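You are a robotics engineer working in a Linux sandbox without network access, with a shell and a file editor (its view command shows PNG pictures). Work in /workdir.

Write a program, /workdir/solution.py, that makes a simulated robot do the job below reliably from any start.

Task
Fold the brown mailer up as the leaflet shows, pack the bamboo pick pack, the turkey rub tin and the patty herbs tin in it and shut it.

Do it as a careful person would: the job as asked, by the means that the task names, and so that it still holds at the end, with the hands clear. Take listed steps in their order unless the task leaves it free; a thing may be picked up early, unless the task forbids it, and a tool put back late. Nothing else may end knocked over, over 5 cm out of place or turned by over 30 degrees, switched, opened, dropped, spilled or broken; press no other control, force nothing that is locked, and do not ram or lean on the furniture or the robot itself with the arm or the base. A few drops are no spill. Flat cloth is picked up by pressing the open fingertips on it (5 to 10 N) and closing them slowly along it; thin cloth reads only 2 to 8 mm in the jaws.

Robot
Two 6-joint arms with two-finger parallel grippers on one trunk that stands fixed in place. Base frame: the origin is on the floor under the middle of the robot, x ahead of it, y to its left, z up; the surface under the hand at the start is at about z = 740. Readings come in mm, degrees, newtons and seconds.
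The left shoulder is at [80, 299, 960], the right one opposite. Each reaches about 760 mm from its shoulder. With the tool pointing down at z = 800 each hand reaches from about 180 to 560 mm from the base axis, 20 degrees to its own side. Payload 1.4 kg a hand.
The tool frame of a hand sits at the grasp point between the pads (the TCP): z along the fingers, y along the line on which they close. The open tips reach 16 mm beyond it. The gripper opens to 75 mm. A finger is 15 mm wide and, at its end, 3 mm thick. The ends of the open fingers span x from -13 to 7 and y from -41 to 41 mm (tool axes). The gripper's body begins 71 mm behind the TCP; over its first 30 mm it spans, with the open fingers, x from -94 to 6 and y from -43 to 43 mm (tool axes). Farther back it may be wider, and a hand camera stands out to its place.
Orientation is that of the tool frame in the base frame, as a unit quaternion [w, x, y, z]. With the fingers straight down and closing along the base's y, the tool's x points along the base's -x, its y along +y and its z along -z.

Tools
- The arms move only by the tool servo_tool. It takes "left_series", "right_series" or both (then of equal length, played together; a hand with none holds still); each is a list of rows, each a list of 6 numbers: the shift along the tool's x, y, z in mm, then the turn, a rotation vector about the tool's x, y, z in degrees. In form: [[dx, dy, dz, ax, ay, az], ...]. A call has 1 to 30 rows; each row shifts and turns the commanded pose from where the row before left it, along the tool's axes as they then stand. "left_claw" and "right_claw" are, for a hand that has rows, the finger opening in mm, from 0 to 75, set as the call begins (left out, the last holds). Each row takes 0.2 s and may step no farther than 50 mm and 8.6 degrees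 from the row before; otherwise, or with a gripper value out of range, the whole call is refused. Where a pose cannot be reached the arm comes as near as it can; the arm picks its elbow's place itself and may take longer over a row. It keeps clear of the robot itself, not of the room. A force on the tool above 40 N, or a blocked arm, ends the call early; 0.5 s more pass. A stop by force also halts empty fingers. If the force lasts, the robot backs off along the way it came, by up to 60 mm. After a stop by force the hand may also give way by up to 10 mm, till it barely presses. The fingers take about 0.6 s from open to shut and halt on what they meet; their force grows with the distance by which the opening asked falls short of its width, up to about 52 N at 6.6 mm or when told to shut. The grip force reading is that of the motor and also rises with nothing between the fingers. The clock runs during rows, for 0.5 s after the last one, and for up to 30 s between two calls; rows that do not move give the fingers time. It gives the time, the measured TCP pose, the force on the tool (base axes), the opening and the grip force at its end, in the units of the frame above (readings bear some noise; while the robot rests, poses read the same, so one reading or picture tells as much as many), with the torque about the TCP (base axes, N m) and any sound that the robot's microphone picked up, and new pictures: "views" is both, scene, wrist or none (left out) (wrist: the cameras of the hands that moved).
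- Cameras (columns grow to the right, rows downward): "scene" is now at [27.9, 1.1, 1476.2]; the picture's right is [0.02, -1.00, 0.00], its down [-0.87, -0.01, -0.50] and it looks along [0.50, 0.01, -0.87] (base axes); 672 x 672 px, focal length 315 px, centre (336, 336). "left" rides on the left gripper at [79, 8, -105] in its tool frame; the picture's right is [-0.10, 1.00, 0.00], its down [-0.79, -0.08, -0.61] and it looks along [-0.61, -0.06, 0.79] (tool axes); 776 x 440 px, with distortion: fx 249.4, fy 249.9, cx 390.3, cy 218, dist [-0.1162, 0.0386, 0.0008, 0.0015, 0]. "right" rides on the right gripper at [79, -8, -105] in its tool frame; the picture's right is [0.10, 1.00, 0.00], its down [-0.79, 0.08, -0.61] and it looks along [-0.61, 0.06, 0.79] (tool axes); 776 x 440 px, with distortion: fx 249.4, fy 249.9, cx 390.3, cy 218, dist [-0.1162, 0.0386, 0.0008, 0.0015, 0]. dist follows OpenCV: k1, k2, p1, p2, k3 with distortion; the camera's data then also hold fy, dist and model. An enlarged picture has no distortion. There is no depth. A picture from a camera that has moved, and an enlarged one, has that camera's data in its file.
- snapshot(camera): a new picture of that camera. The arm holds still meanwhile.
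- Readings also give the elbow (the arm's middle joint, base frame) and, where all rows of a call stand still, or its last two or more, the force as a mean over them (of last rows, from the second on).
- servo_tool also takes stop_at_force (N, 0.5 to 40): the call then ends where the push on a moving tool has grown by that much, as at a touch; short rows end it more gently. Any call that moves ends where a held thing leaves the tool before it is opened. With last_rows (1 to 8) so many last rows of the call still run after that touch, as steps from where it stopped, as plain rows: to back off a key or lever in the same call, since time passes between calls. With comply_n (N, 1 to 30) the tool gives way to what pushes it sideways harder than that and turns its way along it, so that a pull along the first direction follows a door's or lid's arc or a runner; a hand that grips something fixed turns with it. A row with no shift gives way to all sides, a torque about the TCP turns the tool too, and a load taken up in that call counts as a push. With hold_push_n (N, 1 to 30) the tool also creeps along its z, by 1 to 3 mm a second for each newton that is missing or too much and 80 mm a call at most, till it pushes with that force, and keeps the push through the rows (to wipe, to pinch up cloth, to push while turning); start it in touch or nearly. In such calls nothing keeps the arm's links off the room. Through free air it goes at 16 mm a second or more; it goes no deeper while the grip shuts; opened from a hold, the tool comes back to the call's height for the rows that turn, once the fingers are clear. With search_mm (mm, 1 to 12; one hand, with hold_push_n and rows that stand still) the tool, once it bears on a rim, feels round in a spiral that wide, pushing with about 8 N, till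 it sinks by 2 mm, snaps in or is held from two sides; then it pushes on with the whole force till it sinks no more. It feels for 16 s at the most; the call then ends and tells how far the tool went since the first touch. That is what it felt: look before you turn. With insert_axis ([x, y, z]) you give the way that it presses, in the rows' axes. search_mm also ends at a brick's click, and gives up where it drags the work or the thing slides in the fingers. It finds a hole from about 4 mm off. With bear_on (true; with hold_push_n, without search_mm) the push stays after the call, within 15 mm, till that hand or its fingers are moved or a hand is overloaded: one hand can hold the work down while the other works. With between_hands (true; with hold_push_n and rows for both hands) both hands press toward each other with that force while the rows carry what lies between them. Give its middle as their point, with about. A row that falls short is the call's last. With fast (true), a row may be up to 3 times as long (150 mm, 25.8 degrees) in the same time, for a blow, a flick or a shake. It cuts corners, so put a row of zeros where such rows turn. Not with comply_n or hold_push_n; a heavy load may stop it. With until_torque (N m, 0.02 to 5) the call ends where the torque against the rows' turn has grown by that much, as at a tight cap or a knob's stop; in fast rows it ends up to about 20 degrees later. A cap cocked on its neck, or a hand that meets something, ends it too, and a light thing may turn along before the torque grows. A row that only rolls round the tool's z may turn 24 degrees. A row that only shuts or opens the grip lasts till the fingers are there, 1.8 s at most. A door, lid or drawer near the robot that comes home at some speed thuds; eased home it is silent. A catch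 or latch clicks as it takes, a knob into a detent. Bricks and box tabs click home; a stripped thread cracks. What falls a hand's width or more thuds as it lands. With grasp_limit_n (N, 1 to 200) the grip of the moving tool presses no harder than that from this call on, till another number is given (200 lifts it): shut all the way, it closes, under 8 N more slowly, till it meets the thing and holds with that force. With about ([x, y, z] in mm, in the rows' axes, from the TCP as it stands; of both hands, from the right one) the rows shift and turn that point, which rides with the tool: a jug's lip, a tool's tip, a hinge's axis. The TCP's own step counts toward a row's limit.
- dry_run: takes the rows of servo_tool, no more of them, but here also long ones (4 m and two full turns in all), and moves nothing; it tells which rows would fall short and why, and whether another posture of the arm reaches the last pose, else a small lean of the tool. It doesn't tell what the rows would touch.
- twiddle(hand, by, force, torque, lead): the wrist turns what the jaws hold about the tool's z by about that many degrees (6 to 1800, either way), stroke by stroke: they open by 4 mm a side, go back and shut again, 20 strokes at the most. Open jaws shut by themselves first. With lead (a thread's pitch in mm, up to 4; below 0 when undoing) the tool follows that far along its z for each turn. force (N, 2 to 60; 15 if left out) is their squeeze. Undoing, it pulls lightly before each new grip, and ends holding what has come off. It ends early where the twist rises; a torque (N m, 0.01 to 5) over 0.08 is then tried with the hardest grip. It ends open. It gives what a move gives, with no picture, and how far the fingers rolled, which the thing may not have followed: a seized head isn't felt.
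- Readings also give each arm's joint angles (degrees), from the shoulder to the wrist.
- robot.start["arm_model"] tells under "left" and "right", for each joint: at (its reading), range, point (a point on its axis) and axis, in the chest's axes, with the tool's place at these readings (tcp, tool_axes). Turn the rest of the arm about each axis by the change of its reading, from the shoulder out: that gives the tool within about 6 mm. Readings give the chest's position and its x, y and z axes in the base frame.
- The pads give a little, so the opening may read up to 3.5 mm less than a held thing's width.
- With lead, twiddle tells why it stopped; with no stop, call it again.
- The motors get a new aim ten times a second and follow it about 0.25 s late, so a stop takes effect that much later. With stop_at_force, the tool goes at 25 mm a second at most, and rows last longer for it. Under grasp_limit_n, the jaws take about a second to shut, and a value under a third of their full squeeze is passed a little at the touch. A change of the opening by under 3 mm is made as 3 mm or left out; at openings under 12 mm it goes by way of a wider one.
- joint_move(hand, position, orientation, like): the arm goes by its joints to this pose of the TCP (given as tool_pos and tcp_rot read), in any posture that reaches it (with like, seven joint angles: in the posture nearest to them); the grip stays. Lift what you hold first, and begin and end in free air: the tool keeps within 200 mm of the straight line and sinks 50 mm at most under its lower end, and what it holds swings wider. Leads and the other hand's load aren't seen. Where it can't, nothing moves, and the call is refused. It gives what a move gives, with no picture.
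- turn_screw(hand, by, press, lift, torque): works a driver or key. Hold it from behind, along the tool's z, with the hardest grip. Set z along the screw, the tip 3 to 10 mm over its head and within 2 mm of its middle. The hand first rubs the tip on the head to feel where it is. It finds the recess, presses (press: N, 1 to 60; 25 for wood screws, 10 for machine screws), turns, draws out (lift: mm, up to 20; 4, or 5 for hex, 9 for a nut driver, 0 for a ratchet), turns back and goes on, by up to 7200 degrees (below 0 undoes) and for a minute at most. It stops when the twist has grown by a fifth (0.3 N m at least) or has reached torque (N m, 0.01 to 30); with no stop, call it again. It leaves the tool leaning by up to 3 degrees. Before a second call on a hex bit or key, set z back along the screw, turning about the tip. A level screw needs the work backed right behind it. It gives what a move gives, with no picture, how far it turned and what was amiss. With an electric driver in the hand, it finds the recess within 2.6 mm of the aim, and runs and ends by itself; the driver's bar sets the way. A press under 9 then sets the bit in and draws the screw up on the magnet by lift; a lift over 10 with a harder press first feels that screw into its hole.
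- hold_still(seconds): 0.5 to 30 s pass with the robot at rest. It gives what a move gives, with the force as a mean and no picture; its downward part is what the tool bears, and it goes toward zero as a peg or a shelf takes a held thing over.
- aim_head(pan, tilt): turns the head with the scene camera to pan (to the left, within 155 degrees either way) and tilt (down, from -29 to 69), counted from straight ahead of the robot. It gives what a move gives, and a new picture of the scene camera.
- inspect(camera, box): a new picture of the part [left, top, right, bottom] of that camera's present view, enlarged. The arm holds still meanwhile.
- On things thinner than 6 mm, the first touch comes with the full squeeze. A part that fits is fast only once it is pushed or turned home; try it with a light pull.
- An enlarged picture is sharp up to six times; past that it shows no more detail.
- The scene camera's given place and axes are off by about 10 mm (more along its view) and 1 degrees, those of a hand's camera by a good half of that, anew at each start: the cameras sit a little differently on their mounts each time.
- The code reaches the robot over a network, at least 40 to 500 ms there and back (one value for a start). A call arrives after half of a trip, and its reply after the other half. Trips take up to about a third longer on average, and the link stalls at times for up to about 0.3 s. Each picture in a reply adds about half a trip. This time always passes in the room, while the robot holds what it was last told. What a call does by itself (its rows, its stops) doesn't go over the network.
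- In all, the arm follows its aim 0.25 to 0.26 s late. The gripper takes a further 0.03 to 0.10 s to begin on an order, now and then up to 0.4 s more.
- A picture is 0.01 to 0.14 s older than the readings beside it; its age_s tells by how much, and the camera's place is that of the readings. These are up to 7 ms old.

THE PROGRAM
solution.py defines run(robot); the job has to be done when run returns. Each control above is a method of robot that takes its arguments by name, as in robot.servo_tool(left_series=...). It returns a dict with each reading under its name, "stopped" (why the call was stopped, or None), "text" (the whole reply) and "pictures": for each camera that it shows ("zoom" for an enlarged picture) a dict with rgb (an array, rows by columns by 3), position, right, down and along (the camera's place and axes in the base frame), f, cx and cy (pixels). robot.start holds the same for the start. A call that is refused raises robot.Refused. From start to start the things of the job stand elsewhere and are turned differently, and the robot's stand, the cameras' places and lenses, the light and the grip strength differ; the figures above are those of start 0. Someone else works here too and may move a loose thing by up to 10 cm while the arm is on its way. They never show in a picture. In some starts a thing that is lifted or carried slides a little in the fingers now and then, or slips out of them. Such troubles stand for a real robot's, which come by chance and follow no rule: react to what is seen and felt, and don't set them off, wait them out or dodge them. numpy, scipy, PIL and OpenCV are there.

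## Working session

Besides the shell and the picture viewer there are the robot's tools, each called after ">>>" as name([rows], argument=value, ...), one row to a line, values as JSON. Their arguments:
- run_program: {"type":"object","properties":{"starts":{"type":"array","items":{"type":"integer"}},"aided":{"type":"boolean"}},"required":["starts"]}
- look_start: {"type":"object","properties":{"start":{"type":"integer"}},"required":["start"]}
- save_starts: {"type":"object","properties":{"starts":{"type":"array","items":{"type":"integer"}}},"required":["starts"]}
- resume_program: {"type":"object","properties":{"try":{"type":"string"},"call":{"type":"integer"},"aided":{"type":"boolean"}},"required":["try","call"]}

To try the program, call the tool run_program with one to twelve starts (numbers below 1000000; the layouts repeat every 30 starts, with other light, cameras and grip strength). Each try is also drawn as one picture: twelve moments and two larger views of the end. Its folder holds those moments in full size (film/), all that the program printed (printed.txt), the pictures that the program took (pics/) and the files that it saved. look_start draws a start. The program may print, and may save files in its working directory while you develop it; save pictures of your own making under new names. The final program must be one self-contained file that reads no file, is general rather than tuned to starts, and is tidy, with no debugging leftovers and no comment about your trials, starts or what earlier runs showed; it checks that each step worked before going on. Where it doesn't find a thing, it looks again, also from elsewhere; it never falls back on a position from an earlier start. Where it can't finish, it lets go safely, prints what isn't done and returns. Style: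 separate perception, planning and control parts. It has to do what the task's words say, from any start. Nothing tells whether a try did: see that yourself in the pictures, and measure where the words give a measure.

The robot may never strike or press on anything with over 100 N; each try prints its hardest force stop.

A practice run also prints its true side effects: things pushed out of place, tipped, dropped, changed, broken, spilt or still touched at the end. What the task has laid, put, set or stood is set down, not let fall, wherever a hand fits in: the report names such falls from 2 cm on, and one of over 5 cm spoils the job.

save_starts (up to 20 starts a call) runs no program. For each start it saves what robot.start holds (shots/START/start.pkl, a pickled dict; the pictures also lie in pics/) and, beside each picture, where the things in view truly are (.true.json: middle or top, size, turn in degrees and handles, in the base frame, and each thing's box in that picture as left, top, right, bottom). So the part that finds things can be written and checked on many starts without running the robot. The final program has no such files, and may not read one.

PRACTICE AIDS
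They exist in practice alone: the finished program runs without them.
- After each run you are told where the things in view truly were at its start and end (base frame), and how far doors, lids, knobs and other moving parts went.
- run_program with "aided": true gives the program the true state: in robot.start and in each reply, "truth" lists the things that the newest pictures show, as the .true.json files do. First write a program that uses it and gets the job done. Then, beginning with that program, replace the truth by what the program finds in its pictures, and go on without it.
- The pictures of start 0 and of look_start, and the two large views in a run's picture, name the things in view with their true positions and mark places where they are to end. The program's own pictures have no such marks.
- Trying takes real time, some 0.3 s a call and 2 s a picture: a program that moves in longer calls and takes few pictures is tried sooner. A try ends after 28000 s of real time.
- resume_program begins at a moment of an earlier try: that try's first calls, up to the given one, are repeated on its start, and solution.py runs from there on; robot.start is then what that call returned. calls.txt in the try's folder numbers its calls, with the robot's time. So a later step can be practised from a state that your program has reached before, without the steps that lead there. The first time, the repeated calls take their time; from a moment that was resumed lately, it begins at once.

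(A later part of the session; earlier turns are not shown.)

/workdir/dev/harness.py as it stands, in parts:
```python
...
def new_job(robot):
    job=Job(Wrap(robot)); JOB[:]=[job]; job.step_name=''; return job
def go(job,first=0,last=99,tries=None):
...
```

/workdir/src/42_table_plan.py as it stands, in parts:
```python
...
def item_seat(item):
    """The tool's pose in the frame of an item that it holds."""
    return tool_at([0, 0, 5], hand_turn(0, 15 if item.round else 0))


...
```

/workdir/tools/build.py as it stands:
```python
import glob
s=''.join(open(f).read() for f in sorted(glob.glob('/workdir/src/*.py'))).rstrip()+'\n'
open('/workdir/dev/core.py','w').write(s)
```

```bash
cd /workdir; cat src/50_control.py src/62_prepare.py src/68_shut.py
```

```text
# ======================================================================================
# Control
# ======================================================================================

GENTLY = 25.0


class Rig:
    """The robot: moves the hands to true poses and takes pictures."""

    def __init__(self, robot):
        self.robot = robot
        self.reply = start = robot.start
        self.arms, self.sent, self.goal, self.joints, self.trim, self.leads = {}, {}, {}, {}, {}, {}
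        for hand in HANDS:
            seat = inverse(read_pose(start, hand)) @ camera_pose(start["pictures"][hand])
            self.arms[hand] = ArmModel(start["arm_model"][hand], np.array(start["chest position"]), seat)
            self._start_from_reading(hand)
        self.calibration = Calibration(self.arms)
        self.overview = None
        self.boldness = 1.0

    # -- readings --

    def read_joints(self, hand):
        arm, rounded = self.arms[hand], read_joints(self.reply, hand)
        exact = arm.solve(read_pose(self.reply, hand), rounded, arm.as_read)
        return rounded if exact is None else exact

    def tool(self, hand):
        return self.arms[hand].truly(self.read_joints(hand))

    def point(self, hand, point=TIP):
        return carry(self.tool(hand), point)

    def opening(self, hand):
        return self.reply[hand + "_grip_width"]

    def force(self, hand):
        return np.array(self.reply[hand + "_ft_force"])

    def push(self, hand, point=TIP):
        """The force with which a point of the tool pushes, from how far the soft joints trail their aims."""
        joints = self.read_joints(hand)
        per_newton = np.stack([self.arms[hand].yield_to(joints, axis, point) for axis in np.eye(3)], 1)
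        return np.linalg.lstsq(per_newton, self.leads[hand][0] - joints, rcond=None)[0]

    def strongest(self, hand, direction, point, lag):
        """The force in a direction at which the hand trails its aim by a lag (mm); less once an arm has counted as blocked."""
        arm, joints = self.arms[hand], self.joints[hand]
        step = difference(arm.as_read(joints + arm.yield_to(joints, 10 * direction, point)), arm.as_read(joints))
        return 10 * self.boldness * lag / np.linalg.norm(step[:3])

    def view(self, camera, box=None):
        if box is None:
            picture = self.robot.snapshot(camera=camera)["pictures"][camera]
        else:
            picture = self.robot.inspect(camera=camera, box=[int(value) for value in box])["pictures"]["zoom"]
        view = View(picture, camera, None if camera == "scene" else self.read_joints(camera))
        view.camera = self.calibration.camera(view)
        return view

    def close_view(self, place, radius):
        """An enlarged picture of the scene camera, of what lies within a radius of a place."""
        middle = self.overview.pixels(np.asarray(place, float))
        half = radius * self.overview.focal[0] / carry(inverse(self.overview.camera), place)[2]
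        middle = np.clip(middle, half, self.overview.size - half)
        return self.view("scene", [*(middle - half), *(middle + half)])

    def sight(self, view):
        """Prepares a picture for the tracker; the arms hide part of it."""
        obstacles = []
        for hand in HANDS:
            parts = self.arms[hand].body(self.read_joints(hand), self.opening(hand))
            obstacles += parts[:3] if hand == view.name else parts
        return Sight(view, np.median(self.calibration.card_brownness[view.name]), obstacles)

    def look_over(self):
        self.overview = self.view("scene")
        return self.overview

    def clicks(self):
        return str(self.reply.get("heard")).count("click")

    # -- moves --

    def _start_from_reading(self, hand):
        self.sent[hand] = read_pose(self.reply, hand)
        self.joints[hand] = self.read_joints(hand)
        self.goal[hand] = Aim(self.tool(hand))
        self.trim[hand] = np.zeros(6)
        self.leads[hand] = self.joints[hand], np.zeros(6)

    def models_changed(self):
        for hand in HANDS:
            goal = self.goal[hand]
            self.goal[hand] = Aim(self.arms[hand].truly(self.joints[hand]), goal.force, goal.point)

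    def _with_lead(self, hand, joints):
        """The pose to send for a joint aim: each joint is led a little, to get over its friction."""
        last, lead = self.leads[hand]
        lead = np.clip(lead + 0.5 * (joints - last), -FRICTION_LEAD, FRICTION_LEAD)
        self.leads[hand] = joints, lead
        return self.arms[hand].as_read(joints + lead)

    def _rows(self, aims):
        """Rows that take each hand through its list of joint aims, and the aim that each row leads to."""
        rows, sources = {hand: [] for hand in aims}, []
        for index in range(max(len(series) for series in aims.values())):
            starts = dict(self.sent)
            ends = {hand: self._with_lead(hand, series[min(index, len(series) - 1)]) for hand, series in aims.items()}
            steps = np.array([difference(ends[hand], starts[hand]) for hand in aims])
            count = int(max(np.linalg.norm(steps[:, :3], axis=1).max() / 49,
                            np.linalg.norm(steps[:, 3:], axis=1).max() / 8.5)) + 1
            sources += [index] * count
            for hand in aims:
                for share in np.arange(1, count + 1) / count:
                    target = blend(starts[hand], ends[hand], share)
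                    step = inverse(self.sent[hand]) @ target
                    rows[hand].append([float(value) for value in (*step[:3, 3], *turn_vector(step))])
                    self.sent[hand] = target
        return rows, sources

    def _play(self, aims, claws=None, jolted=False, **options):
        """Sends the hands through their joint aims.  After a first jolt, as at a touch of the table, they go on slowly."""
        rows, sources = self._rows(aims)
        options.update({hand + "_claw": float(claw) for hand, claw in (claws or {}).items()})
        for first in range(0, max(map(len, rows.values())), 30):
            self.reply = self.robot.servo_tool(**options, **{hand + "_series": rows[hand][first:first + 30] for hand in rows})
            cut_short = self.reply["stopped"] or next((key for key in self.reply if "out of reach" in key), None)
            if not cut_short:
                continue
            self.reply = self.robot.hold_still(seconds=0.5)
            jolt = re.search(r"row (\d+).* passed its limit", cut_short)
            if jolted or not jolt:
                self.boldness *= 0.9 if "blocked" in cut_short else 1
                for hand in aims:
                    self._start_from_reading(hand)
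                raise Trouble(f"a move was cut short ({cut_short})")
            rest = {}
            for hand, series in aims.items():
                self.sent[hand] = read_pose(self.reply, hand)
                stops = [self.read_joints(hand)] + series[min(sources[first + int(jolt[1]) - 1], len(series) - 1):]
                rest[hand] = [a + share * (b - a) for a, b in zip(stops, stops[1:]) for share in (1 / 3, 2 / 3, 1)]
            return self._play(rest, jolted=True, **options)

    def _solve(self, hand, tool, near):
        joints = self.arms[hand].solve(tool, near)
        if joints is None or self.arms[hand].margin(joints) < 0:
            raise Trouble(f"the {hand} hand can't reach {np.round(tool[:3, 3])}")
        return joints

    def _joint_aim(self, hand, joints, aim):
        return joints + self.arms[hand].yield_to(joints, aim.force, aim.point, aim.torque) + self.trim[hand]

    def _row_count(self, hand, a, b, speed):
        step = difference(b.tool, a.tool)
        travel = np.linalg.norm(carry(b.tool, b.point) - carry(a.tool, b.point)) + 3 * np.linalg.norm(b.force - a.force)
        return int(np.ceil(max(travel / (0.2 * speed), np.linalg.norm(step[:3]) / 40, np.linalg.norm(step[3:]) / 7, 1)))

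    def follow(self, paths, speed=120, claws=None, wait=0, **options):
        """Moves hands along straight lines through their aims; several hands pass theirs at the same time."""
        paths = {hand: [aim if isinstance(aim, Aim) else Aim(aim) for aim in path] for hand, path in paths.items()}
        series = {hand: [] for hand in paths}
        last = {hand: self.goal[hand] for hand in paths}
        joints = {hand: self.joints[hand] for hand in paths}
        for index in range(max(len(path) for path in paths.values())):
            ends = {hand: path[min(index, len(path) - 1)] for hand, path in paths.items()}
            count = max(self._row_count(hand, last[hand], ends[hand], speed) for hand in paths)
            for hand, end in ends.items():
                centre = pose(end.point)
                torque = last[hand].torque + np.cross(last[hand].place() - carry(last[hand].tool, end.point), last[hand].force)
                for share in np.arange(1, count + 1) / count:
                    tool = blend(last[hand].tool @ centre, end.tool @ centre, share) @ inverse(centre)
                    joints[hand] = self._solve(hand, tool, joints[hand])
                    force = last[hand].force + share * (end.force - last[hand].force)
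                    aim = Aim(tool, force, end.point, torque + share * (end.torque - torque))
                    series[hand].append(self._joint_aim(hand, joints[hand], aim))
            last = ends
        self.goal.update(last)
        self.joints.update(joints)
        self._play({hand: rows + rows[-1:] * wait for hand, rows in series.items()}, claws, **options)

    def line(self, hand, *aims, claw=None, **options):
        self.follow({hand: aims}, claws=None if claw is None else {hand: claw}, **options)

    def glide(self, hand, goal):
        """Moves a hand along a straight line, and turns it the way round that its wrist allows."""
        start, end, origin = self.joints[hand], self._solve(hand, goal, READY_JOINTS), self.goal[hand].tool
        self.line(hand, *[pose(blend(origin, goal, share)[:3, 3], self.arms[hand].truly(start + share * (end - start))[:3, :3])
                          for share in (0.25, 0.5, 0.75, 1)])

    def swing(self, goals, claws=None):
        """Moves hands through free air by their joints."""
        series, ends = {}, {hand: self._solve(hand, goal, READY_JOINTS) for hand, goal in goals.items()}
        for hand, goal in goals.items():
            arm, start, end = self.arms[hand], self.joints[hand], ends[hand]
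            probes = [arm.as_read(start + share * (end - start)) for share in np.linspace(0, 1, 11)]
            steps = np.array([difference(b, a) for a, b in zip(probes, probes[1:])])
            count = int(np.ceil(10 * max(np.linalg.norm(steps[:, :3], axis=1).max() / 40,
                                         np.linalg.norm(steps[:, 3:], axis=1).max() / 7.5, 0.1)))
            series[hand] = [start + share * (end - start) for share in np.arange(1, count + 1) / count]
            self.goal[hand], self.joints[hand], self.trim[hand] = Aim(goal), end, np.zeros(6)
        self._play(series, claws)

    def settle(self, *hands, within=1.0, tries=3):
        """Trims away what friction has left between free hands and their goals."""
        for _ in range(tries):
            off = [hand for hand in hands
                   if np.linalg.norm(carry(self.tool(hand), TIP) - carry(self.goal[hand].tool, TIP)) > within]
            if not off:
                return
            for hand in off:
                self.trim[hand] += np.clip(0.7 * (self.joints[hand] - self.read_joints(hand)), -1.5, 1.5)
            self.follow({hand: [self.goal[hand]] for hand in off})


# ======================================================================================
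# Steps: getting ready
# ======================================================================================

def calibrate(job):
    """Shows the blank to all cameras, to learn where the hands and the cameras truly are."""
    rig = job.rig
    job.park(*HANDS)
    job.find_blank()
    place, views = job.mailer.place, []
    for hand in HANDS:
        for goal in calibration_poses(hand, place):
            if rig.arms[hand].ease(goal) > 2:
                rig.swing({hand: goal}, claws={hand: WIDE_OPEN})
                views.append(rig.view(hand))
        job.park(hand)
    scene = job.find_blank()
    if apart(job.mailer.place, place) > 5:
        raise Trouble("the mailer was moved meanwhile")
    sightings = rig.calibration.add_round(job.mailer.place, scene, views)
    rig.models_changed()
    job.mailer = Mailer(on_table(*rig.calibration.places[-1]))
    if sightings < 3:
        raise Trouble("a hand camera did not see the mailer")


def survey(job):
    job.park(*HANDS)
    job.find_blank()
    job.find_items(ITEMS)
    job.layout = Layout(Table(job.rig.overview, job.mailer.place, job.places), job.rig.arms)


def stow(job, item, obstacles):
    """Slides an item to a spot beside the work."""
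    hand, spot = hand_for(job.places[item]), job.layout.stowage(item, job.places, obstacles)
    job.hover({hand: item_slide(job.rig.arms[hand], item, job.places[item], spot)})
    if item_in_view(job, hand, item) < 15:
        job.slide({hand: item_slide(job.rig.arms[hand], item, job.places[item], spot)})
        job.places[item] = pose(spot)
    job.park(hand)
    job.find_items([item])


def item_in_view(job, hand, item):
    """Looks at an item with the hand that is over it.  Gives how far it lies from where it was thought to be."""
    sighting = find_item(job.rig.view(hand), item)
    if sighting is None:
        return np.inf
    known, job.places[item] = job.places[item], sighting[0]
    return np.linalg.norm(known[:3, 3] - sighting[0][:3, 3])


def make_room(job):
    """Clears the items out of the way and turns the blank so that its front wall is next to the robot."""
    layout = job.layout
    job.park(*HANDS)
    for _ in range(16):
        job.find_blank()
        place = job.mailer.place
        in_the_way = [item for item in ITEMS if not layout.is_stowed(item, job.places)]
        if in_the_way:
            stow(job, max(in_the_way, key=lambda item: abs(job.places[item][1, 3])), carry(place, BORDER))
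        elif not layout.is_laid_ready(place):
            slides = layout.blank_slides(place, layout.next_blank_place(place, job.places))
            job.hover(slides)
            job.look()
            if apart(job.mailer.place, place) < 15:
                job.slide(slides, press=5)
            job.park(*HANDS)
        else:
            return
    raise Trouble("the mailer could not be laid ready")


# ======================================================================================
# Steps: the lid
# ======================================================================================

def clamp_lid(job, hand):
    rig, fingers = job.rig, LidHand(hand)

    def open_clamp():
        return pose(fingers.clamp(job.mailer).tool[:3, 3], fingers.clamp(job.mailer.folded({"lid": -6})).tool[:3, :3])

    job.stand_by(hand)
    rig.swing({hand: backed_off(open_clamp(), 100)}, claws={hand: 55})
    rig.settle(hand, within=2)
    job.look()
    mailer = job.mailer
    job.work(hand, open_clamp(), speed=90)
    job.pinch(hand, fingers.clamp(mailer), "lid")
    job.expect({"lid": 12})
    job.work(hand, fingers.clamp(mailer, 5), fingers.clamp(job.mailer, 5), speed=60)
    job.holder = hand
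    job.look()


def fold_wing(job, hand):
    """Rolls a wing on to the lid with one finger, and pinches both."""
    rig, fingers, mailer = job.rig, LidHand(hand), job.mailer
    start = mailer.angles[fingers.wing]
    ready = fingers.folding(mailer, start, gap=22)
    rig.swing({hand: backed_off(ready.tool, 40)}, claws={hand: WIDE_OPEN})
    job.work(hand, ready, fingers.folding(mailer, start, gap=6), speed=90)
    job.work(hand, *[fingers.folding(mailer, angle, 3.3 * min((angle - start) / 15, 1))
                     for angle in np.linspace(start, 130, 11)[1:]], speed=80)
    job.work(hand, fingers.pinching(mailer), claw=45, speed=40, wait=1)
    job.pinch(hand, fingers.pinching(mailer), "lid", layers=2)
    job.expect({fingers.wing: 172})
    rig.follow({hand: [fingers.clamp(mailer, 4)], other(hand): [LidHand(other(hand)).clamp(mailer, 1)]})
    job.holder = hand
    job.look()


def let_go_of_lid(job, hand, opening, distance):
    tool, job.holder = job.rig.tool(hand), other(hand)
    job.work(hand, tool)
    del job.grips[hand]
    job.work(hand, tool, claw=opening, wait=2)
    job.work(hand, backed_off(LidHand(hand).clamp(job.mailer).tool, distance))


def lower_lid(job, angle):
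    """Both hands lower the lid part of the way, and slide the mailer to where the right wrist can go on."""
    mailer, place = job.mailer, on_table(480, 0, -82)
    states = [mailer.moved(blend(mailer.place, place, share)).folded({"lid": (1 - share) * mailer.angles["lid"] + share * angle})
              for share in np.linspace(0, 1, 6)[1:]]
    job.rig.follow({hand: [LidHand(hand).clamp(state, 2.5) for state in states] for hand in HANDS}, speed=70)
    job.mailer = states[-1]
    job.look()


def tuck_in(job):
    """The left hand folds the tuck flap under the lid, and the right one lowers it behind the front wall."""
    rig, mailer = job.rig, job.mailer
    force = job.push_through(tuck_sweep(mailer), 122, speed=70)
    states = [mailer.folded({"lid": angle}) for angle in np.linspace(mailer.angles["lid"], 66, 4)[1:]]
    pushes = [tuck_sweep(state).aim(122, force) for state in states]
    rig.follow({"left": pushes, "right": [LidHand("right").clamp(state, 5).against(push) for state, push in zip(states, pushes)]},
               speed=50)
    job.mailer = states[-1].folded({"tuck": 102})
    job.work("left", tuck_sweep(job.mailer).aim(108, 1), tuck_sweep(job.mailer).aim(100, gap=15), speed=70)
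    job.look()


def press_lid_home(job):
    rig = job.rig
    job.work("left", raised(rig.goal["left"].tool, 55), lid_press(job.mailer, gap=15), lid_press(job.mailer, 2), speed=90)
    job.holder = None
    job.let_go("right", opening=11)
    job.stand_by("right")
    job.expect({"wing+": 102})
    job.look()
    mailer = job.mailer
    rig.line("left", *[lid_press(mailer.folded({"lid": angle}), force) for angle, force in ((75, 4), (83, 5), (90, 7), (90, 12))],
             speed=50, wait=3)
    job.expect({"lid": 90, "tuck": 90, "wing+": 100, "wing-": 100})
    rig.line("left", lid_press(job.mailer), lid_press(job.mailer, gap=50), speed=80)
    job.stand_by("left")
    job.look()
    job.park(*HANDS)


def shut(job):
    set_box_free(job)
    clamp_lid(job, "left")
    job.stand_by("right")
    fold_wing(job, "right")
    let_go_of_lid(job, "left", 30, 95)
    fold_wing(job, "left")
    lower_lid(job, 53)
    let_go_of_lid(job, "left", 18, 60)
    job.expect({"wing-": 102})
    job.look()
    tuck_in(job)
    press_lid_home(job)
    if job.mailer.angles["lid"] < 85:
        raise Trouble("the lid doesn't stay shut")
```

```bash
cd /workdir; cat src/64_fold.py dev/harness.py; cat tools/sum.sh; cat /tmp/pk.py
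```

```text
# ======================================================================================
# Steps: the back and front walls
#
# A crease springs back by some 65 degrees, so each is folded that much too far, or held till it is locked.
# ======================================================================================

def pry_wing(job):
    """Lifts the left wing off the table, so that a finger gets under it."""
    rig, hand = job.rig, "left"
    pry, press, lift, angle = Pry(job.mailer, hand, "wing-", "wing-", (141.8, 184), 27), 5.0, 2.2, 45
    rig.swing({hand: backed_off(pry.aim(0, (-9, 0, 15)).tool, 30)}, claws={hand: pry.OPENING})
    job.work(hand, pry.aim(0, (-9, 0, 6)), speed=90)
    rig.settle(hand, within=2)
    job.work(hand, pry.aim(0, (-8, 0, -3)), pry.aim(0, (3, 0, -3)), speed=GENTLY)
    rig.trim[hand][:] = 0
    job.work(hand, pry.aim(0, pry.offset_of(rig.tool(hand)) + [0.3 * press, 0, -0.6], press, -3), speed=60)
    offset = pry.offset_of(rig.tool(hand))
    job.work(hand, *[pry.aim(step, offset, press, lift * min(step / 12, 1)) for step in np.linspace(0, angle, 7)[1:]], speed=70)
    clear = pry.aim(0.6 * angle, (-15, offset[1], 0))
    job.work(hand, pry.aim(0.7 * angle, offset, 0.6 * press), clear, raised(clear.tool, 15), speed=90)
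    job.expect({"wing-": 18})


def take_flat_wing(job):
    """The left hand takes the left wing of the flat blank, while the right one holds the lid down."""
    rig, hand = job.rig, "left"
    job.hold("right", lid_rest)
    for _ in range(4):
        if job.mailer.angles["wing-"] < 11:
            pry_wing(job)
            job.look()
    if job.mailer.angles["wing-"] < 11:
        raise Trouble("the wing could not be lifted")
    scoop, out = wing_grip(job.mailer, 0, 42, 20, depth=26), job.mailer.direction("floor", -1, 0, 0)
    rig.swing({hand: raised(shifted(scoop.tool, 50 * out), 25)}, claws={hand: 50})
    job.work(hand, raised(shifted(scoop.tool, 28 * out), 10), speed=80)
    rig.settle(hand, within=2)
    job.work(hand, shifted(scoop.tool, 28 * out), speed=GENTLY)
    job.work(hand, scoop, speed=50)
    job.expect({"wing-": 42})
    job.pinch(hand, scoop, "wing-", force=20)
    job.let_go("right")


def take_raised_wing(job):
    """The left hand takes the left wing of a lid that already stands off the table."""
    def plan(mailer):
        back, lid, wing = (mailer.angles[crease] for crease in ("back", "lid", "wing-"))
        usual, heading = between(BACK_WALL_ROLL, back + lid)
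        return wing_grip(mailer, back, np.clip(usual, wing - 15, wing + 15), heading, lid=lid)

    aim = job.approach("left", plan, 45)
    job.work("left", backed_off(aim.tool, 40), aim, speed=70)
    job.pinch("left", aim, "wing-", force=20)


def raise_back_wall(job):
    """The left hand rolls the lid and the back wall over the floor by the wing; then both slide the mailer to the right."""
    rig = job.rig
    job.hold("right", floor_press)
    mailer, place = job.mailer, job.layout.at(-10, -80, 11)
    job.work("left", *[wing_grip(mailer, *state, push=2.2) for state in BACK_WALL_ROLL if state[0] > mailer.angles["back"] + 5],
             wing_grip(mailer, 111, 0, -36, push=0.7, weight=3.5), speed=90)
    pull = 0.4 * unit((place - mailer.place)[:3, 3])
    states = [mailer.moved(blend(mailer.place, place, share)) for share in (0.02, 0.5, 1)]
    rig.follow({"right": [floor_press(state, 10, pull) for state in states] + [floor_press(states[-1], 10)],
                "left": [wing_grip(state, 105, 0, -36, weight=2) for state in states]}, speed=70)
    job.mailer = states[-1].folded({"back": 105, "lid": 5, "wing-": 0})
    job.let_go("right")
    rig.line("right", shifted(rig.tool("right"), job.mailer.direction("floor", 200, 0, 30)), speed=200)


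def overfold_back_wall(job):
    """The right hand presses the back wall far down, so that it stays upright; the left one bends the lid back."""
    rig, mailer = job.rig, job.mailer
    job.work("left", wing_grip(mailer, 118, -3, -36, weight=4.2), wing_grip(mailer, 138, -13, -36, weight=3.3), speed=80)
    job.mailer = mailer.folded({"back": 136, "wing-": -8, "lid": 7})
    job.look()
    mailer, start = job.mailer, job.mailer.angles["back"]
    hold = WingHold(mailer, rig.tool("left"))
    rig.swing({"right": backed_off(back_press(mailer, start, gap=15).tool, 50)})
    job.work("right", back_press(mailer, start, gap=15), back_press(mailer, start), speed=90)
    force = min(28, rig.strongest("right", DOWN, TIP, lag=95))
    rig.follow({"right": [back_press(mailer, *press) for press in ((142, 8), (148, 15), (153, force))],
                "left": [hold.aim(mailer, *state) for state in ((142, 3, -10, 2), (148, 0, -12, 1), (153, -4, -12, 0))]},
               speed=60, wait=15)
    rig.follow({"right": [back_press(mailer, 153, force)], "left": [hold.aim(mailer, 153, -34, -6, push=-3)]}, speed=60)
    rig.follow({"right": [back_press(mailer, 148, 3), back_press(mailer, 132, gap=15)],
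                "left": [hold.aim(mailer, 148, -22, -6, 1), hold.aim(mailer, 132, -10, -4, 1.5)]}, speed=90)
    rig.line("right", backed_off(rig.goal["right"].tool, 70), speed=200)
    job.stand_by("right")
    job.work("left", hold.aim(mailer, 112, -10, 0, 1), hold.aim(mailer, 98, -10, 4, 0.5))
    job.expect({"back": 98, "lid": -10, "wing-": 4})
    return hold


def offer_front_wall(job, hold):
    """The left hand rocks the mailer back, so that the front wall comes off the table; the right one takes it."""
    rig = job.rig
    mailer = job.mailer.moved(job.layout.at(10, -20, 27))
    job.work("left", hold.aim(mailer, 75, -10, 10, 1), hold.aim(mailer, 50, -10, 18, 1.5), speed=80)
    job.mailer = mailer.folded({"back": 73, "wing-": 18}).rocked(22)
    job.look()
    tilt = job.mailer.tilt()
    job.expect({"front": 40 - tilt})
    aim = wall_grip(job.mailer, "right")
    rig.swing({"right": backed_off(aim.tool, 60)}, claws={"right": 72})
    job.work("right", aim, speed=80)
    job.pinch("right", aim, "front")
    tool = rig.tool("left")
    del job.grips["left"]
    job.work("left", tool, claw=30, wait=2)
    job.work("left", shifted(tool, job.mailer.direction("wing-", -50, 0, 0)), speed=150)
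    job.park("left")


def raise_front_wall(job):
    tilt, mailer = job.mailer.tilt(), job.mailer.moved(job.layout.at(yaw=9))
    states = [(tilt, 40, 0), (tilt / 2, 50, 2), (0, 58, 3.5), (0, 80, 3.5), (0, 100, 3.5), (0, 80, 10)]
    job.work("right", *[wall_grip(mailer.rocked(rock).folded({"front": slope - rock}), "right", weight)
                        for rock, slope, weight in states], speed=70)
    job.mailer, job.holder = mailer.folded({"front": 80, "back": 85, "wing-": 10}), "right"
    job.look()


def fold_long_walls(job):
    job.look()
    if job.mailer.angles["front"] > 25:
        return
    if job.mailer.angles["back"] > 15:
        take_raised_wing(job)
    else:
        if not job.layout.is_laid_ready(job.mailer.place, 2):
            make_room(job)
        take_flat_wing(job)
    raise_back_wall(job)
    offer_front_wall(job, overfold_back_wall(job))
    raise_front_wall(job)


# ======================================================================================
# Steps: the ears and the side walls, with one hand on the front wall
# ======================================================================================

def hold_front_wall(job, hand):
    """Makes a hand the holder, by the front wall; the other one lets go."""
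    rig, former = job.rig, job.holder
    if former == hand:
        return
    if former is None:
        job.look()
    aim = job.approach(hand, lambda mailer: wall_grip(mailer.folded({"front": max(mailer.angles["front"], 45)}), hand), 45)
    job.work(hand, backed_off(aim.tool, 40), aim, speed=80)
    rig.settle(hand, within=2)
    job.expect({"front": max(job.mailer.angles["front"], 45)})
    job.pinch(hand, aim, "front")
    job.holder, front = hand, job.mailer.angles["front"]
    if former:
        rig.follow({hand: [wall_grip(job.mailer, hand, 5)], former: [rig.goal[former].tool]})
        job.let_go(former, opening=32)
        job.stand_by(former)
    else:
        rig.line(hand, *[wall_grip(job.mailer.folded({"front": angle}), hand, 3.5) for angle in np.linspace(front, 86, 4)], speed=70)
        job.expect({"front": 86})
        carry_to(job, job.layout.at(), 86)


def carry_to(job, place, front):
    """The holder slides the mailer to a place and sets the front wall's angle."""
    hand, before = job.holder, job.mailer
    job.mailer = before.moved(place).folded({"front": front})
    job.rig.line(hand, wall_grip(before, hand, 2), wall_grip(job.mailer, hand, 2), wall_grip(job.mailer, hand, 10), speed=60)
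    job.look()


def fold_ear(job, hand, wall):
    rig, end, rest = job.rig, 155, 82
    sweep = ear_sweep(job.mailer.folded({"back": max(job.mailer.angles["back"], 76)}), hand, wall)
    force = job.push_through(sweep, end)
    for _ in range(3):
        lag = sweep.lag(end, rig.tool(hand))
        if lag < 3:
            break
        force += min(lag, 15) * 0.13
        job.work(hand, sweep.aim(end, force), speed=80)
    clear = sweep.aim(rest, gap=12)
    job.work(hand, *[sweep.aim(rest + share * (end - rest), 0.6 * share * force) for share in (0.8, 0.6, 0.4, 0.2, 0)],
             clear, backed_off(clear.tool, 70), speed=120)
    job.expect({sweep.crease: rest})
    job.stand_by(hand)
    job.look()


def fold_ears(job, hand):
    hold_front_wall(job, other(hand))
    place = job.layout.at(yaw=9 * outward(hand))
    if apart(job.mailer.place, place) > 20:
        carry_to(job, place, 80)
    for wall in ("front", "back"):
        ear = f"{wall}_ear{SIDES[side_of(hand)]}"
        for _ in range(3):
            if job.mailer.angles[ear] < 65:
                fold_ear(job, hand, wall)
        if job.mailer.angles[ear] < 65:
            raise Trouble(f"the {hand} {wall} ear doesn't stay in")


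def heel(job, tilt=45):
    """The holder heels the mailer over, so that the far side wall comes off the table by a finger's breadth."""
    rig, hand, lean = job.rig, job.holder, outward(job.holder)
    rig.line(hand, wall_grip(job.mailer.folded({"front": 80}), hand))
    mailer = job.mailer.folded({"front": 80}).moved(job.layout.at(-5, 40 * lean, -5 * lean))
    rig.line(hand, *[heeling(mailer, hand, angle, 2.6 * min(angle / 15, 1)) for angle in np.linspace(0, tilt, 5)], speed=100)
    job.mailer = mailer.folded({"outer" + SIDES[lean]: 17, "front": 91}).moved(job.layout.at())
    rig.line(hand, *[heeling(mailer, hand, angle, 0.06 * max(angle - 20, 0)) for angle in np.linspace(tilt, 0, 5)[1:]],
             wall_grip(job.mailer.folded({"front": 80}), hand, 2), wall_grip(job.mailer, hand, 10), speed=100)
    job.look()


def pull_back_wall_up(job, hand):
    """Pulls the back wall upright by its ear: an ear that stands too high would keep the side wall from rolling in."""
    mailer, ear = job.mailer, "back_ear" + SIDES[side_of(hand)]
    aim, upright = ear_grip(mailer, hand), mailer.folded({"back": 92, ear: 88})
    job.rig.swing({hand: backed_off(aim.tool, 70)}, claws={hand: 40})
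    job.work(hand, aim, speed=90)
    job.pinch(hand, aim, ear, force=20)
    job.work(hand, ear_grip(upright.folded({"back": (92 + mailer.angles["back"]) / 2}), hand, 1), ear_grip(upright, hand, 4), speed=60)
    del job.grips[hand]
    job.work(hand, ear_grip(upright, hand, 2), claw=30, grasp_limit_n=200, wait=3)
    job.work(hand, ear_grip(upright, hand), backed_off(ear_grip(upright, hand).tool, 70), speed=150)
    job.mailer = upright.folded({"back": 86})
    job.stand_by(hand)
    job.look()


def press_tabs_home(job, roll):
    """Pinches the double wall hard, then lightly, and drags its inner wall down.  Gives whether the tabs clicked."""
    hand, clicks = roll.hand, 0
    for squeeze in (5, 4, 6):
        job.work(hand, roll.straddling(24, 2), claw=25, grasp_limit_n=200, speed=30, wait=1)
        for height, force, grip_force, wait in ((30, -1, 200, 5), (28, 0, squeeze, 3), (22, 9, squeeze, 3), (16, 14, squeeze, 3)):
            job.work(hand, roll.straddling(height, force), claw=0, grasp_limit_n=grip_force, speed=20 if force < 0 else 120, wait=wait)
            clicks += job.rig.clicks()
            if clicks > 1:
                return True
    return clicks > 0


def roll_side_wall(job, hand):
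    """Raises a side wall, rolls it over the ears and presses its tabs into their slots."""
    rig, roll = job.rig, Roll(job.mailer, hand)
    start = job.mailer.angles[roll.outer]
    rig.swing({hand: backed_off(roll.raising(start, gap=30).tool, 30)}, claws={hand: 0})
    job.work(hand, roll.raising(start, gap=25), roll.raising(start, gap=3), speed=90)
    job.work(hand, *[roll.raising(angle, 1.8 * min((angle - start) / 20, 1)) for angle in np.linspace(start, 90, 7)[1:]], speed=80)
    job.work(hand, roll.rolling(45), claw=WIDE_OPEN, wait=2)
    job.work(hand, *[roll.rolling(angle) for angle in (60, 75, 90, 105, 120, 130)], speed=60)
    job.work(hand, roll.straddling(30, 3), claw=40, speed=60, wait=2)
    latched = press_tabs_home(job, roll)
    job.work(hand, roll.straddling(22), claw=35, grasp_limit_n=200, wait=3)
    job.work(hand, backed_off(roll.straddling(22).tool, 20), roll.straddling(95), speed=150)
    locked = {kind + SIDES[roll.side]: angle for kind, angle in DOUBLE_WALL.items()}
    job.expect(locked)
    if latched:
        job.latched.update(locked)
        job.seen = job.mailer
    job.stand_by(hand)
    job.look()
    if not latched:
        raise Trouble(f"the tabs of the {hand} side wall did not click home")


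def fold_side(job, hand):
    hold_front_wall(job, other(hand))
    outer = "outer" + SIDES[side_of(hand)]
    for tilt in (45, 55):
        if job.mailer.angles[outer] < 10:
            job.park(hand)
            heel(job, tilt)
    if job.mailer.angles[outer] < 10:
        raise Trouble(f"the {hand} side wall doesn't come off the table")
    if job.mailer.angles["back"] < 85:
        pull_back_wall_up(job, hand)
    roll_side_wall(job, hand)


"""Development only: logging, truth, checkpoints, data set."""
import sys, os, time, pickle, glob, traceback, copy
import core
from core import *
np.set_printoptions(precision=1,suppress=True,linewidth=200)
MOCK=False; AIDED=True; WRISTS=True
LOG=open('log.txt','a'); T0=time.time()
def log(*a): print(*a,file=LOG,flush=True)
core.print=log
class Wrap:
    def __init__(s,robot,n=0): s.r=robot; s.n=n; s.start=robot.start; s.Refused=robot.Refused; s.last=robot.start
    def __getattr__(s,k):
        def f(**kw):
            s.n+=1; r=getattr(s.r,k)(**kw); s.last=r
            sh=[q for q in r if 'out of reach' in q]
            if sh or r.get('stopped'): log('  !!',s.n,k,r.get('stopped'),[(q[:5],str(r[q])[:150]) for q in sh])
            if r.get('heard'): log('  sound',s.n,r['heard'])
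            return r
        return f
NAMES={'front wall':'front','back wall':'back','lid':'lid','tuck flap':'tuck'}
for a,b in (('front ear','front_ear'),('back ear','back_ear'),('outer wall','outer'),('wall top','rim'),('inner wall','inner'),('lid wing','wing')):
    NAMES['right '+a]=b+'+'; NAMES['left '+a]=b+'-'
SHORT={n:(n[0]+'e'+n[-1] if 'ear' in n else n[0]+n[-1] if n[-1] in '+-' else n[0].upper()) for n in PANELS}
PIV={'wing':(87,172.8),'front_ear':(95,-88.8),'back_ear':(95,88.8),'rim':(161.2,0),'outer':(98.2,0),'inner':(168,0),'lid':(0,119.5),'tuck':(0,229),'back':(0,56.4),'front':(0,-56.4)}
def fmt(a): return ' '.join(f'{SHORT[k]}{v:.0f}' for k,v in a.items() if abs(v)>1.5)
def true_mailer(things,old=None):
    """Mailer in the true base frame from a truth list."""
    ang={NAMES[t['name'][13:]]:t['now'] for t in things if 'now' in t}
    m=[t for t in things if t['name']=='brown mailer']
    place=on_table(*m[0]['centre'][:2],m[0]['yaw']) if m else old.place
    ml=Mailer(np.eye(4),{**(old.angles if old else {}),**ang}); src=[];dst=[]
    for t in things:
        n=NAMES.get(t['name'][13:])
        if not n: continue
        k=PANELS[n].parent; ok=True
        while k!='floor': ok&=k in ang; k=PANELS[k].parent
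        if ok: p=PIV[n.rstrip('+-')]; src.append(ml.point(n,p[0]*(-1 if n[-1]=='-' else 1),p[1],1.4)); dst.append(t['pivot'])
    if m: src.append((0,0,1.4)); dst.append(m[0]['centre'])
    if len(src)>=3:
        v=minimise(lambda v:np.r_[(carry(place@twist(v),src)-dst).ravel(),v[3:]*.1],np.zeros(6),5); place=place@twist(v)
    if np.degrees(np.arccos(min(place[2,2],1)))<1.2 and place[2,3]<742: place=levelled(place)
    ml.place=place
    return ml,ang
def truth_text(r):
    o=''; ang={}
    for t in r.get('truth') or []:
        n=t['name']
        if n=='brown mailer': o=f"[{t['centre'][0]:.0f},{t['centre'][1]:.0f},{t['yaw']:.0f}"+(f" t{t['tilt']:.0f}" if t['tilt']>1 else '')+'] '+o
        elif 'now' in t: ang[NAMES[n[13:]]]=t['now']
        elif 'centre' in t and JOB and JOB[0].step_name[:3] in ('lay','pac'): o+=f"{n[:3]}({t['centre'][0]:.0f},{t['centre'][1]:.0f},{t['centre'][2]:.0f}) "
    return o+fmt(ang)
JOB=[]; LAST_T=['']
def where():
    st=[f for f in traceback.extract_stack() if f.filename.endswith(('core.py','solution.py')) and f.name not in('work','line','follow','swing','run','carry_out','look','locate','<genexpr>')]
    return '>'.join(f.name for f in st[-2:])+f':{st[-1].lineno}' if st else ''
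play0=Rig._play
def play(rig,aims,claws=None,**k):
    try: play0(rig,aims,claws,**k)
    finally:
        if not MOCK:
            job=JOB[0]; I=job.mailer.place[:3,:3].T if job.mailer else np.eye(3); o=''
            for h in aims:
                g=rig.goal[h]; f=lambda v:','.join(f'{x:.0f}' for x in v)
                o+=f" {h[0]}<{f(I@(rig.point(h,g.point)-g.place()))}|{f(I@rig.push(h,g.point))}|{rig.opening(h):.1f}>"
            light(job)
            t=truth_text(rig.reply); log(rig.robot.n,where(),o,t if t!=LAST_T[0] else ''); LAST_T[0]=t
Rig._play=play
RIG_KEYS=('sent','goal','joints','trim','leads'); JOB_KEYS=('mailer','seen','holder','grips','seats','places','latched','step_name')
def light(job):
    with open('light.pkl','ab') as f: pickle.dump((job.rig.robot.n,{k:getattr(job.rig,k) for k in RIG_KEYS},{k:getattr(job,k) for k in JOB_KEYS}),f)
def load_at(robot,run,start,step,call):
    """State right after a moving call (or a look) of an earlier try."""
    job=load(robot,run,start,step); f=open(f'/workdir/runs/{run:03d}_start{start}/light.pkl','rb'); got=None
    try:
        while True:
            r=pickle.load(f)
            if r[0]<=call: got=r
    except EOFError: pass
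    job.rig.__dict__.update(got[1]); job.__dict__.update(got[2]); job.rig.robot.n=call; job.rig.reply=robot.start
    return job
def slim(v):
    v=copy.copy(v); v.rgb=None; v.raw=cv2.imencode('.png',v.raw)[1]; return v
def fat(v):
    v.raw=cv2.imdecode(v.raw,1); v.rgb=cv2.GaussianBlur(v.raw.astype(np.float32),(0,0),0.8); return v
def gauge_from(job,things):
    m=[t for t in things if t['name']=='brown mailer']
    if m: job.gauge=job.mailer.place@inverse(on_table(*m[0]['centre'][:2],m[0]['yaw'])); log('gauge',job.gauge[:2,3],f'{yaw_of(job.gauge):.2f}')
THINGS={}; view0=Rig.view; locate0=Tracker.locate; look0=Job.look
def view(rig,*a,**k):
    v=view0(rig,*a,**k); THINGS.update({t['name']:t for t in rig.robot.last.get('truth') or []}); return v
Rig.view=view
def look(job,*a,**k):
    if MOCK: job.seen=job.mailer; return
    THINGS.clear(); look0(job,*a,**k); light(job)
Job.look=look
def locate(tr,reach):
    t0=time.time(); m,agree=locate0(tr,reach); job=JOB[0]; rig=job.rig; ml,ang,err=m,{},''
    if THINGS and hasattr(job,'gauge'):
        ml,ang=true_mailer(list(THINGS.values()),Mailer(inverse(job.gauge)@m.place,m.angles)); ml=Mailer(job.gauge@ml.place,ml.angles)
        e=difference(m.place,ml.place); err=' '.join(f'{SHORT[c]}{m.angles[c]-ml.angles[c]:+.0f}' for c in ang if abs(m.angles[c]-ml.angles[c])>4)
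        if np.linalg.norm(e[:2])>3 or abs(e[5])>1.2 or abs(m.tilt()-ml.tilt())>2: err+=f' {e}'
    pickle.dump(dict(where=where(),step=job.step_name,views={s.view.name:slim(s.view) for s in tr.sights},prior=tr.expected,truth=ml,known=list(ang),arms=rig.arms,holds=tr.holds,
        spreads=dict(zip(CREASES,tr.spreads[6:])),seen=job.seen,levels={k:np.median(v) for k,v in rig.calibration.card_brownness.items()},
        joints={h:rig.read_joints(h) for h in HANDS},openings={h:rig.opening(h) for h in HANDS},holder=job.holder,grips=dict(job.grips)),open(f'look_{rig.robot.n:03d}.pkl','wb'))
    log(rig.robot.n,'LOOK',where(),m.place[:2,3],f'{yaw_of(m.place):.1f}',f'tilt {m.tilt():.0f}' if abs(m.tilt())>1 else '',fmt({c:a for c,a in m.angles.items() if abs(a)>4 and c not in job.latched}),
        f'| off {apart(tr.expected.place,m.place):.0f} a{agree:.2f}',f'ERR {err}' if err else '',f"t={rig.reply['time']:.0f} real={time.time()-T0:.0f}")
    return m,agree
Tracker.locate=locate
Rig.reply_of_picture=property(lambda rig:rig.robot.last)
Item.__reduce__=lambda s:(item_named,(s.name,))
def item_named(n): return next(i for i in ITEMS if i.name==n)
def save(job,name):
    if MOCK: return
    rb=job.rig.robot; job.rig.robot=None
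    for v,_,_ in job.rig.calibration.fingertips: v.raw=v.rgb=None
    pickle.dump((rb.n,job),open(f'ck_{name}.pkl','wb')); job.rig.robot=rb
def load(robot,run,start,name):
    n,job=pickle.load(open(f'/workdir/runs/{run:03d}_start{start}/ck_{name}.pkl','rb')); job.rig.robot=Wrap(robot,n); JOB[:]=[job]
    return job
def new_job(robot):
    job=Job(Wrap(robot)); JOB[:]=[job]; job.step_name=''; return job
def go(job,first=0,last=99,tries=None):
    if tries: core.TRIES=tries
    for i,(name,step) in enumerate(core.STEPS):
        if not first<=i<=last: continue
        job.step_name=name; log(f'=== {i} {name} call {job.rig.robot.n}'); save(job,i)
        if not carry_out(job,name,step): log('FAILED',i,name); print('FAILED',i,name); return False
        if step is calibrate and not MOCK:
            c=job.rig.calibration; n=len(c.sightings); m=c._misses(np.concatenate([c.arms[h].errors for h in HANDS]+[c.scene_errors]+c.places))
            log('cal',[s[0][0] for s in c.sightings].count('l'),'of',n,'tips',len(c.fingertips),'rms',np.sqrt((m[:6*n]**2).reshape(-1,6).mean(0)),'scene',c.scene_errors,m[6*n+4*len(c.fingertips):][:6*len(c.places)])
            gauge_from(job,job.rig.robot.last.get('truth') or [])
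        if step is survey: log('front',job.layout.table.front,'home',job.layout.home,'flat',job.layout.flat[0,3],{i.name[:3]:p[:2,3] for i,p in job.places.items()})
    save(job,min(last+1,len(core.STEPS))); log('END call',job.rig.robot.n); return True
def quiet(f):
    def run(robot):
        try: f(robot)
        except Exception as e:
            log('EXC',[f'{os.path.basename(t.filename)}:{t.lineno}' for t in traceback.extract_tb(e.__traceback__)[1:]],repr(e)); print('EXC',repr(e))
            if MOCK: raise
    return run
#!/bin/bash
# usage: sum.sh run  -> one block per start
for d in /workdir/runs/$1_start*; do echo "## $(basename $d): $(grep '^===' $d/log.txt | awk '{printf "%s@%s ",$2,$NF}') $(grep -c LOOK $d/log.txt) looks, slides $(grep -c 'LOOK make_room' $d/log.txt), pries $(grep -c 'pry_wing:.*|30.[1-9]' $d/log.txt) $(grep -h '^END' $d/log.txt)"
grep -E 'Trying|!!|FAILED|EXC|While' $d/log.txt | cut -c1-${W:-150}; done
import sys; sys.argv=['m','2','0','1']; exec(open('/workdir/tools/mock.py').read())
job=harness.JOB[0]; job.mailer=Mailer(job.layout.at()); bad={}
for item in ITEMS[:2]:
  sgn=1 if item.round else -1
  for x,y in ((300,416),(325,460),(390,416),(455,416),(455,460),(500,390),(320,390)):
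    for yaw in range(0,180,15) if not item.round else [0]:
      for box in ((0,0,0),(25,-25*sgn,8),(-20,25*sgn,-8)):
        job.mailer=Mailer(job.layout.at(*box)); job.places={item:on_table(x,sgn*y,yaw)}
        if not job.layout.is_handy(item,job.places): continue
        try: job.park(*HANDS); h,t=pick_up(job,item); put_in(job,item,h)
        except Trouble as e: bad.setdefault((item.name[:3],x,y,box),[]).append((yaw,str(e)[-18:])); job.grips.clear()
for k,v in bad.items(): print(k,[a for a,b in v],v[0][1])
```

```bash
cd /workdir; cat > solution.py <<'E'
import sys; sys.path.insert(0,'/workdir/dev')
from harness import *
@quiet
def run(robot):
    go(new_job(robot),tries=2)
E
cat tools/mock.py; sed -i 's/hand_turn(0, 15 if item.round else 0))/hand_turn(0, 15 if item.round else 10))/' src/42_table_plan.py; python3 tools/build.py; time python3 /tmp/pk.py
```

```text
"""Runs the steps against a perfect kinematic robot without pictures. usage: mock.py layout first last ; env CHECK=1 for clearances"""
import sys,os,pickle,glob,json,traceback; sys.path.insert(0,'/workdir/dev'); os.chdir('/tmp'); open('log.txt','w')
import harness, core
from core import *
np.set_printoptions(precision=0,suppress=True); del print
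FRONTS=[170,225,295,315,250,175,210,195,180,245,205,305,215,235,355,205,190,275,315,250,295,210,200,195,245,325,225,300,245,205]
class Mock:
    Refused=Exception; start=None
    def bind(s,job): s.job=job; s.rig=job.rig; s.T=dict(job.rig.sent); s.q={h:job.rig.read_joints(h) for h in HANDS}; s.w={h:job.rig.opening(h) for h in HANDS}; s.t=0
    def reply(s):
        r=dict(stopped=None,text='',time=s.t,pictures={})
        for h in HANDS:
            x,y,z,w=Rotation.from_matrix(s.T[h][:3,:3]).as_quat(); q=s.q[h]
            r.update({h+'_tool_pos':s.T[h][:3,3],h+'_tcp_rot':[w,x,y,z],h+'_joint angles':[q[0],q[1],0,*q[2:]],h+'_grip_width':s.w[h],h+'_ft_force':[0,0,0],h+'_finger_force':0})
        return r
    def servo_tool(s,**k):
        for h in HANDS:
            for row in k.get(h+'_series',[]): assert np.linalg.norm(row[:3])<=50 and np.linalg.norm(row[3:])<=8.6,row
            s.w[h]=k.get(h+'_claw',s.w[h]); g=s.job.grips.get(h)
            if g and k.get(h+'_claw')==0: s.w[h]=next((i.width for i in ITEMS if i.name==g),3)
        for h in HANDS:
            if k.get(h+'_series'): s.q[h]=s.rig.joints[h]; s.T[h]=s.rig.arms[h].as_read(s.q[h])
        s.t+=.7+.2*max(len(k.get(h+'_series',[])) for h in HANDS)
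        r=s.reply()
        if k.get('grasp_limit_n')==5: r['heard']='click, click'
        return r
    def hold_still(s,**k): return s.reply()
    def snapshot(s,camera,box=None):
        p=dict(rgb=np.zeros((8,8,3),np.uint8),position=[0,0,1500],right=[0,-1,0],down=[-1,0,0],along=[0,0,-1],f=300,cx=4,cy=4); r=s.reply(); r['pictures']={camera:p,'zoom':p}; return r
    inspect=snapshot
class FakeTable:
    def __init__(s,front): s.front=front
    def room(s,p): p=np.atleast_2d(p); return np.maximum(np.minimum(np.hypot(np.maximum(s.front+455-p[:,0],0),np.maximum(np.abs(p[:,1])-230,0)),520-np.abs(p[:,1])),0)
m=Mock(); harness.MOCK=True
if os.environ.get('CHECK'): exec(open('/workdir/tools/mock_check.py').read())
def one(s,first,last):
    m.start=pickle.load(open(f'/workdir/shots/{s}/start.pkl','rb')); job=harness.new_job(m); m.bind(job); tr={}
    for f in glob.glob(f'/workdir/shots/{s}/pics/*.true.json'): tr.update({t['name']:t for t in json.load(open(f))['things']})
    P=lambda n:on_table(*tr[n]['centre'][:2],tr[n]['yaw'])
    job.mailer=job.seen=Mailer(P('brown mailer')); job.places={i:P(i.name) for i in ITEMS}; packed=set(); out=[]
    Job.find_blank=Job.find_items=lambda *a:None; core.item_in_view=lambda *a:0; core.Table=lambda *a:FakeTable(FRONTS[s]); Rig.look_over=lambda r:None
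    core.place_inside=lambda job,i:np.eye(4) if i in packed else packed.add(i)
    Calibration.add_round=lambda c,p,sc,v:(c.places.append([*p[:2,3],yaw_of(p)]),out.append(f'cal{len(v)}'),9)[2]
    def slide(job,sl,**k):
        slide0(job,sl,**k); x=list(sl.values())[0]
        if len(sl)==2: job.mailer=Mailer(pose(x.step[:3])@about(x.middle,turn(x.step[3:]))@job.mailer.place); p=job.mailer.place; out.append(f'B{p[:2,3]}{yaw_of(p):.0f}')
        else: out.append(f'i{x.point(1)[:2]}')
    Job.slide=slide
    core.print=lambda t:out.append(t)
    harness.go(job,first,last,tries=1); sys.stdout.write(' '.join(map(str,(s,round(m.t),'s',job.rig.robot.n,'calls',*out)))+'\n')
slide0=Job.slide
for s in (range(30) if sys.argv[1]=='all' else map(int,sys.argv[1].split(','))): one(s,int(sys.argv[2]),int(sys.argv[3]))
2 51 s 30 calls cal13
real	0m44.783s
user	0m44.392s
sys	0m0.105s
```

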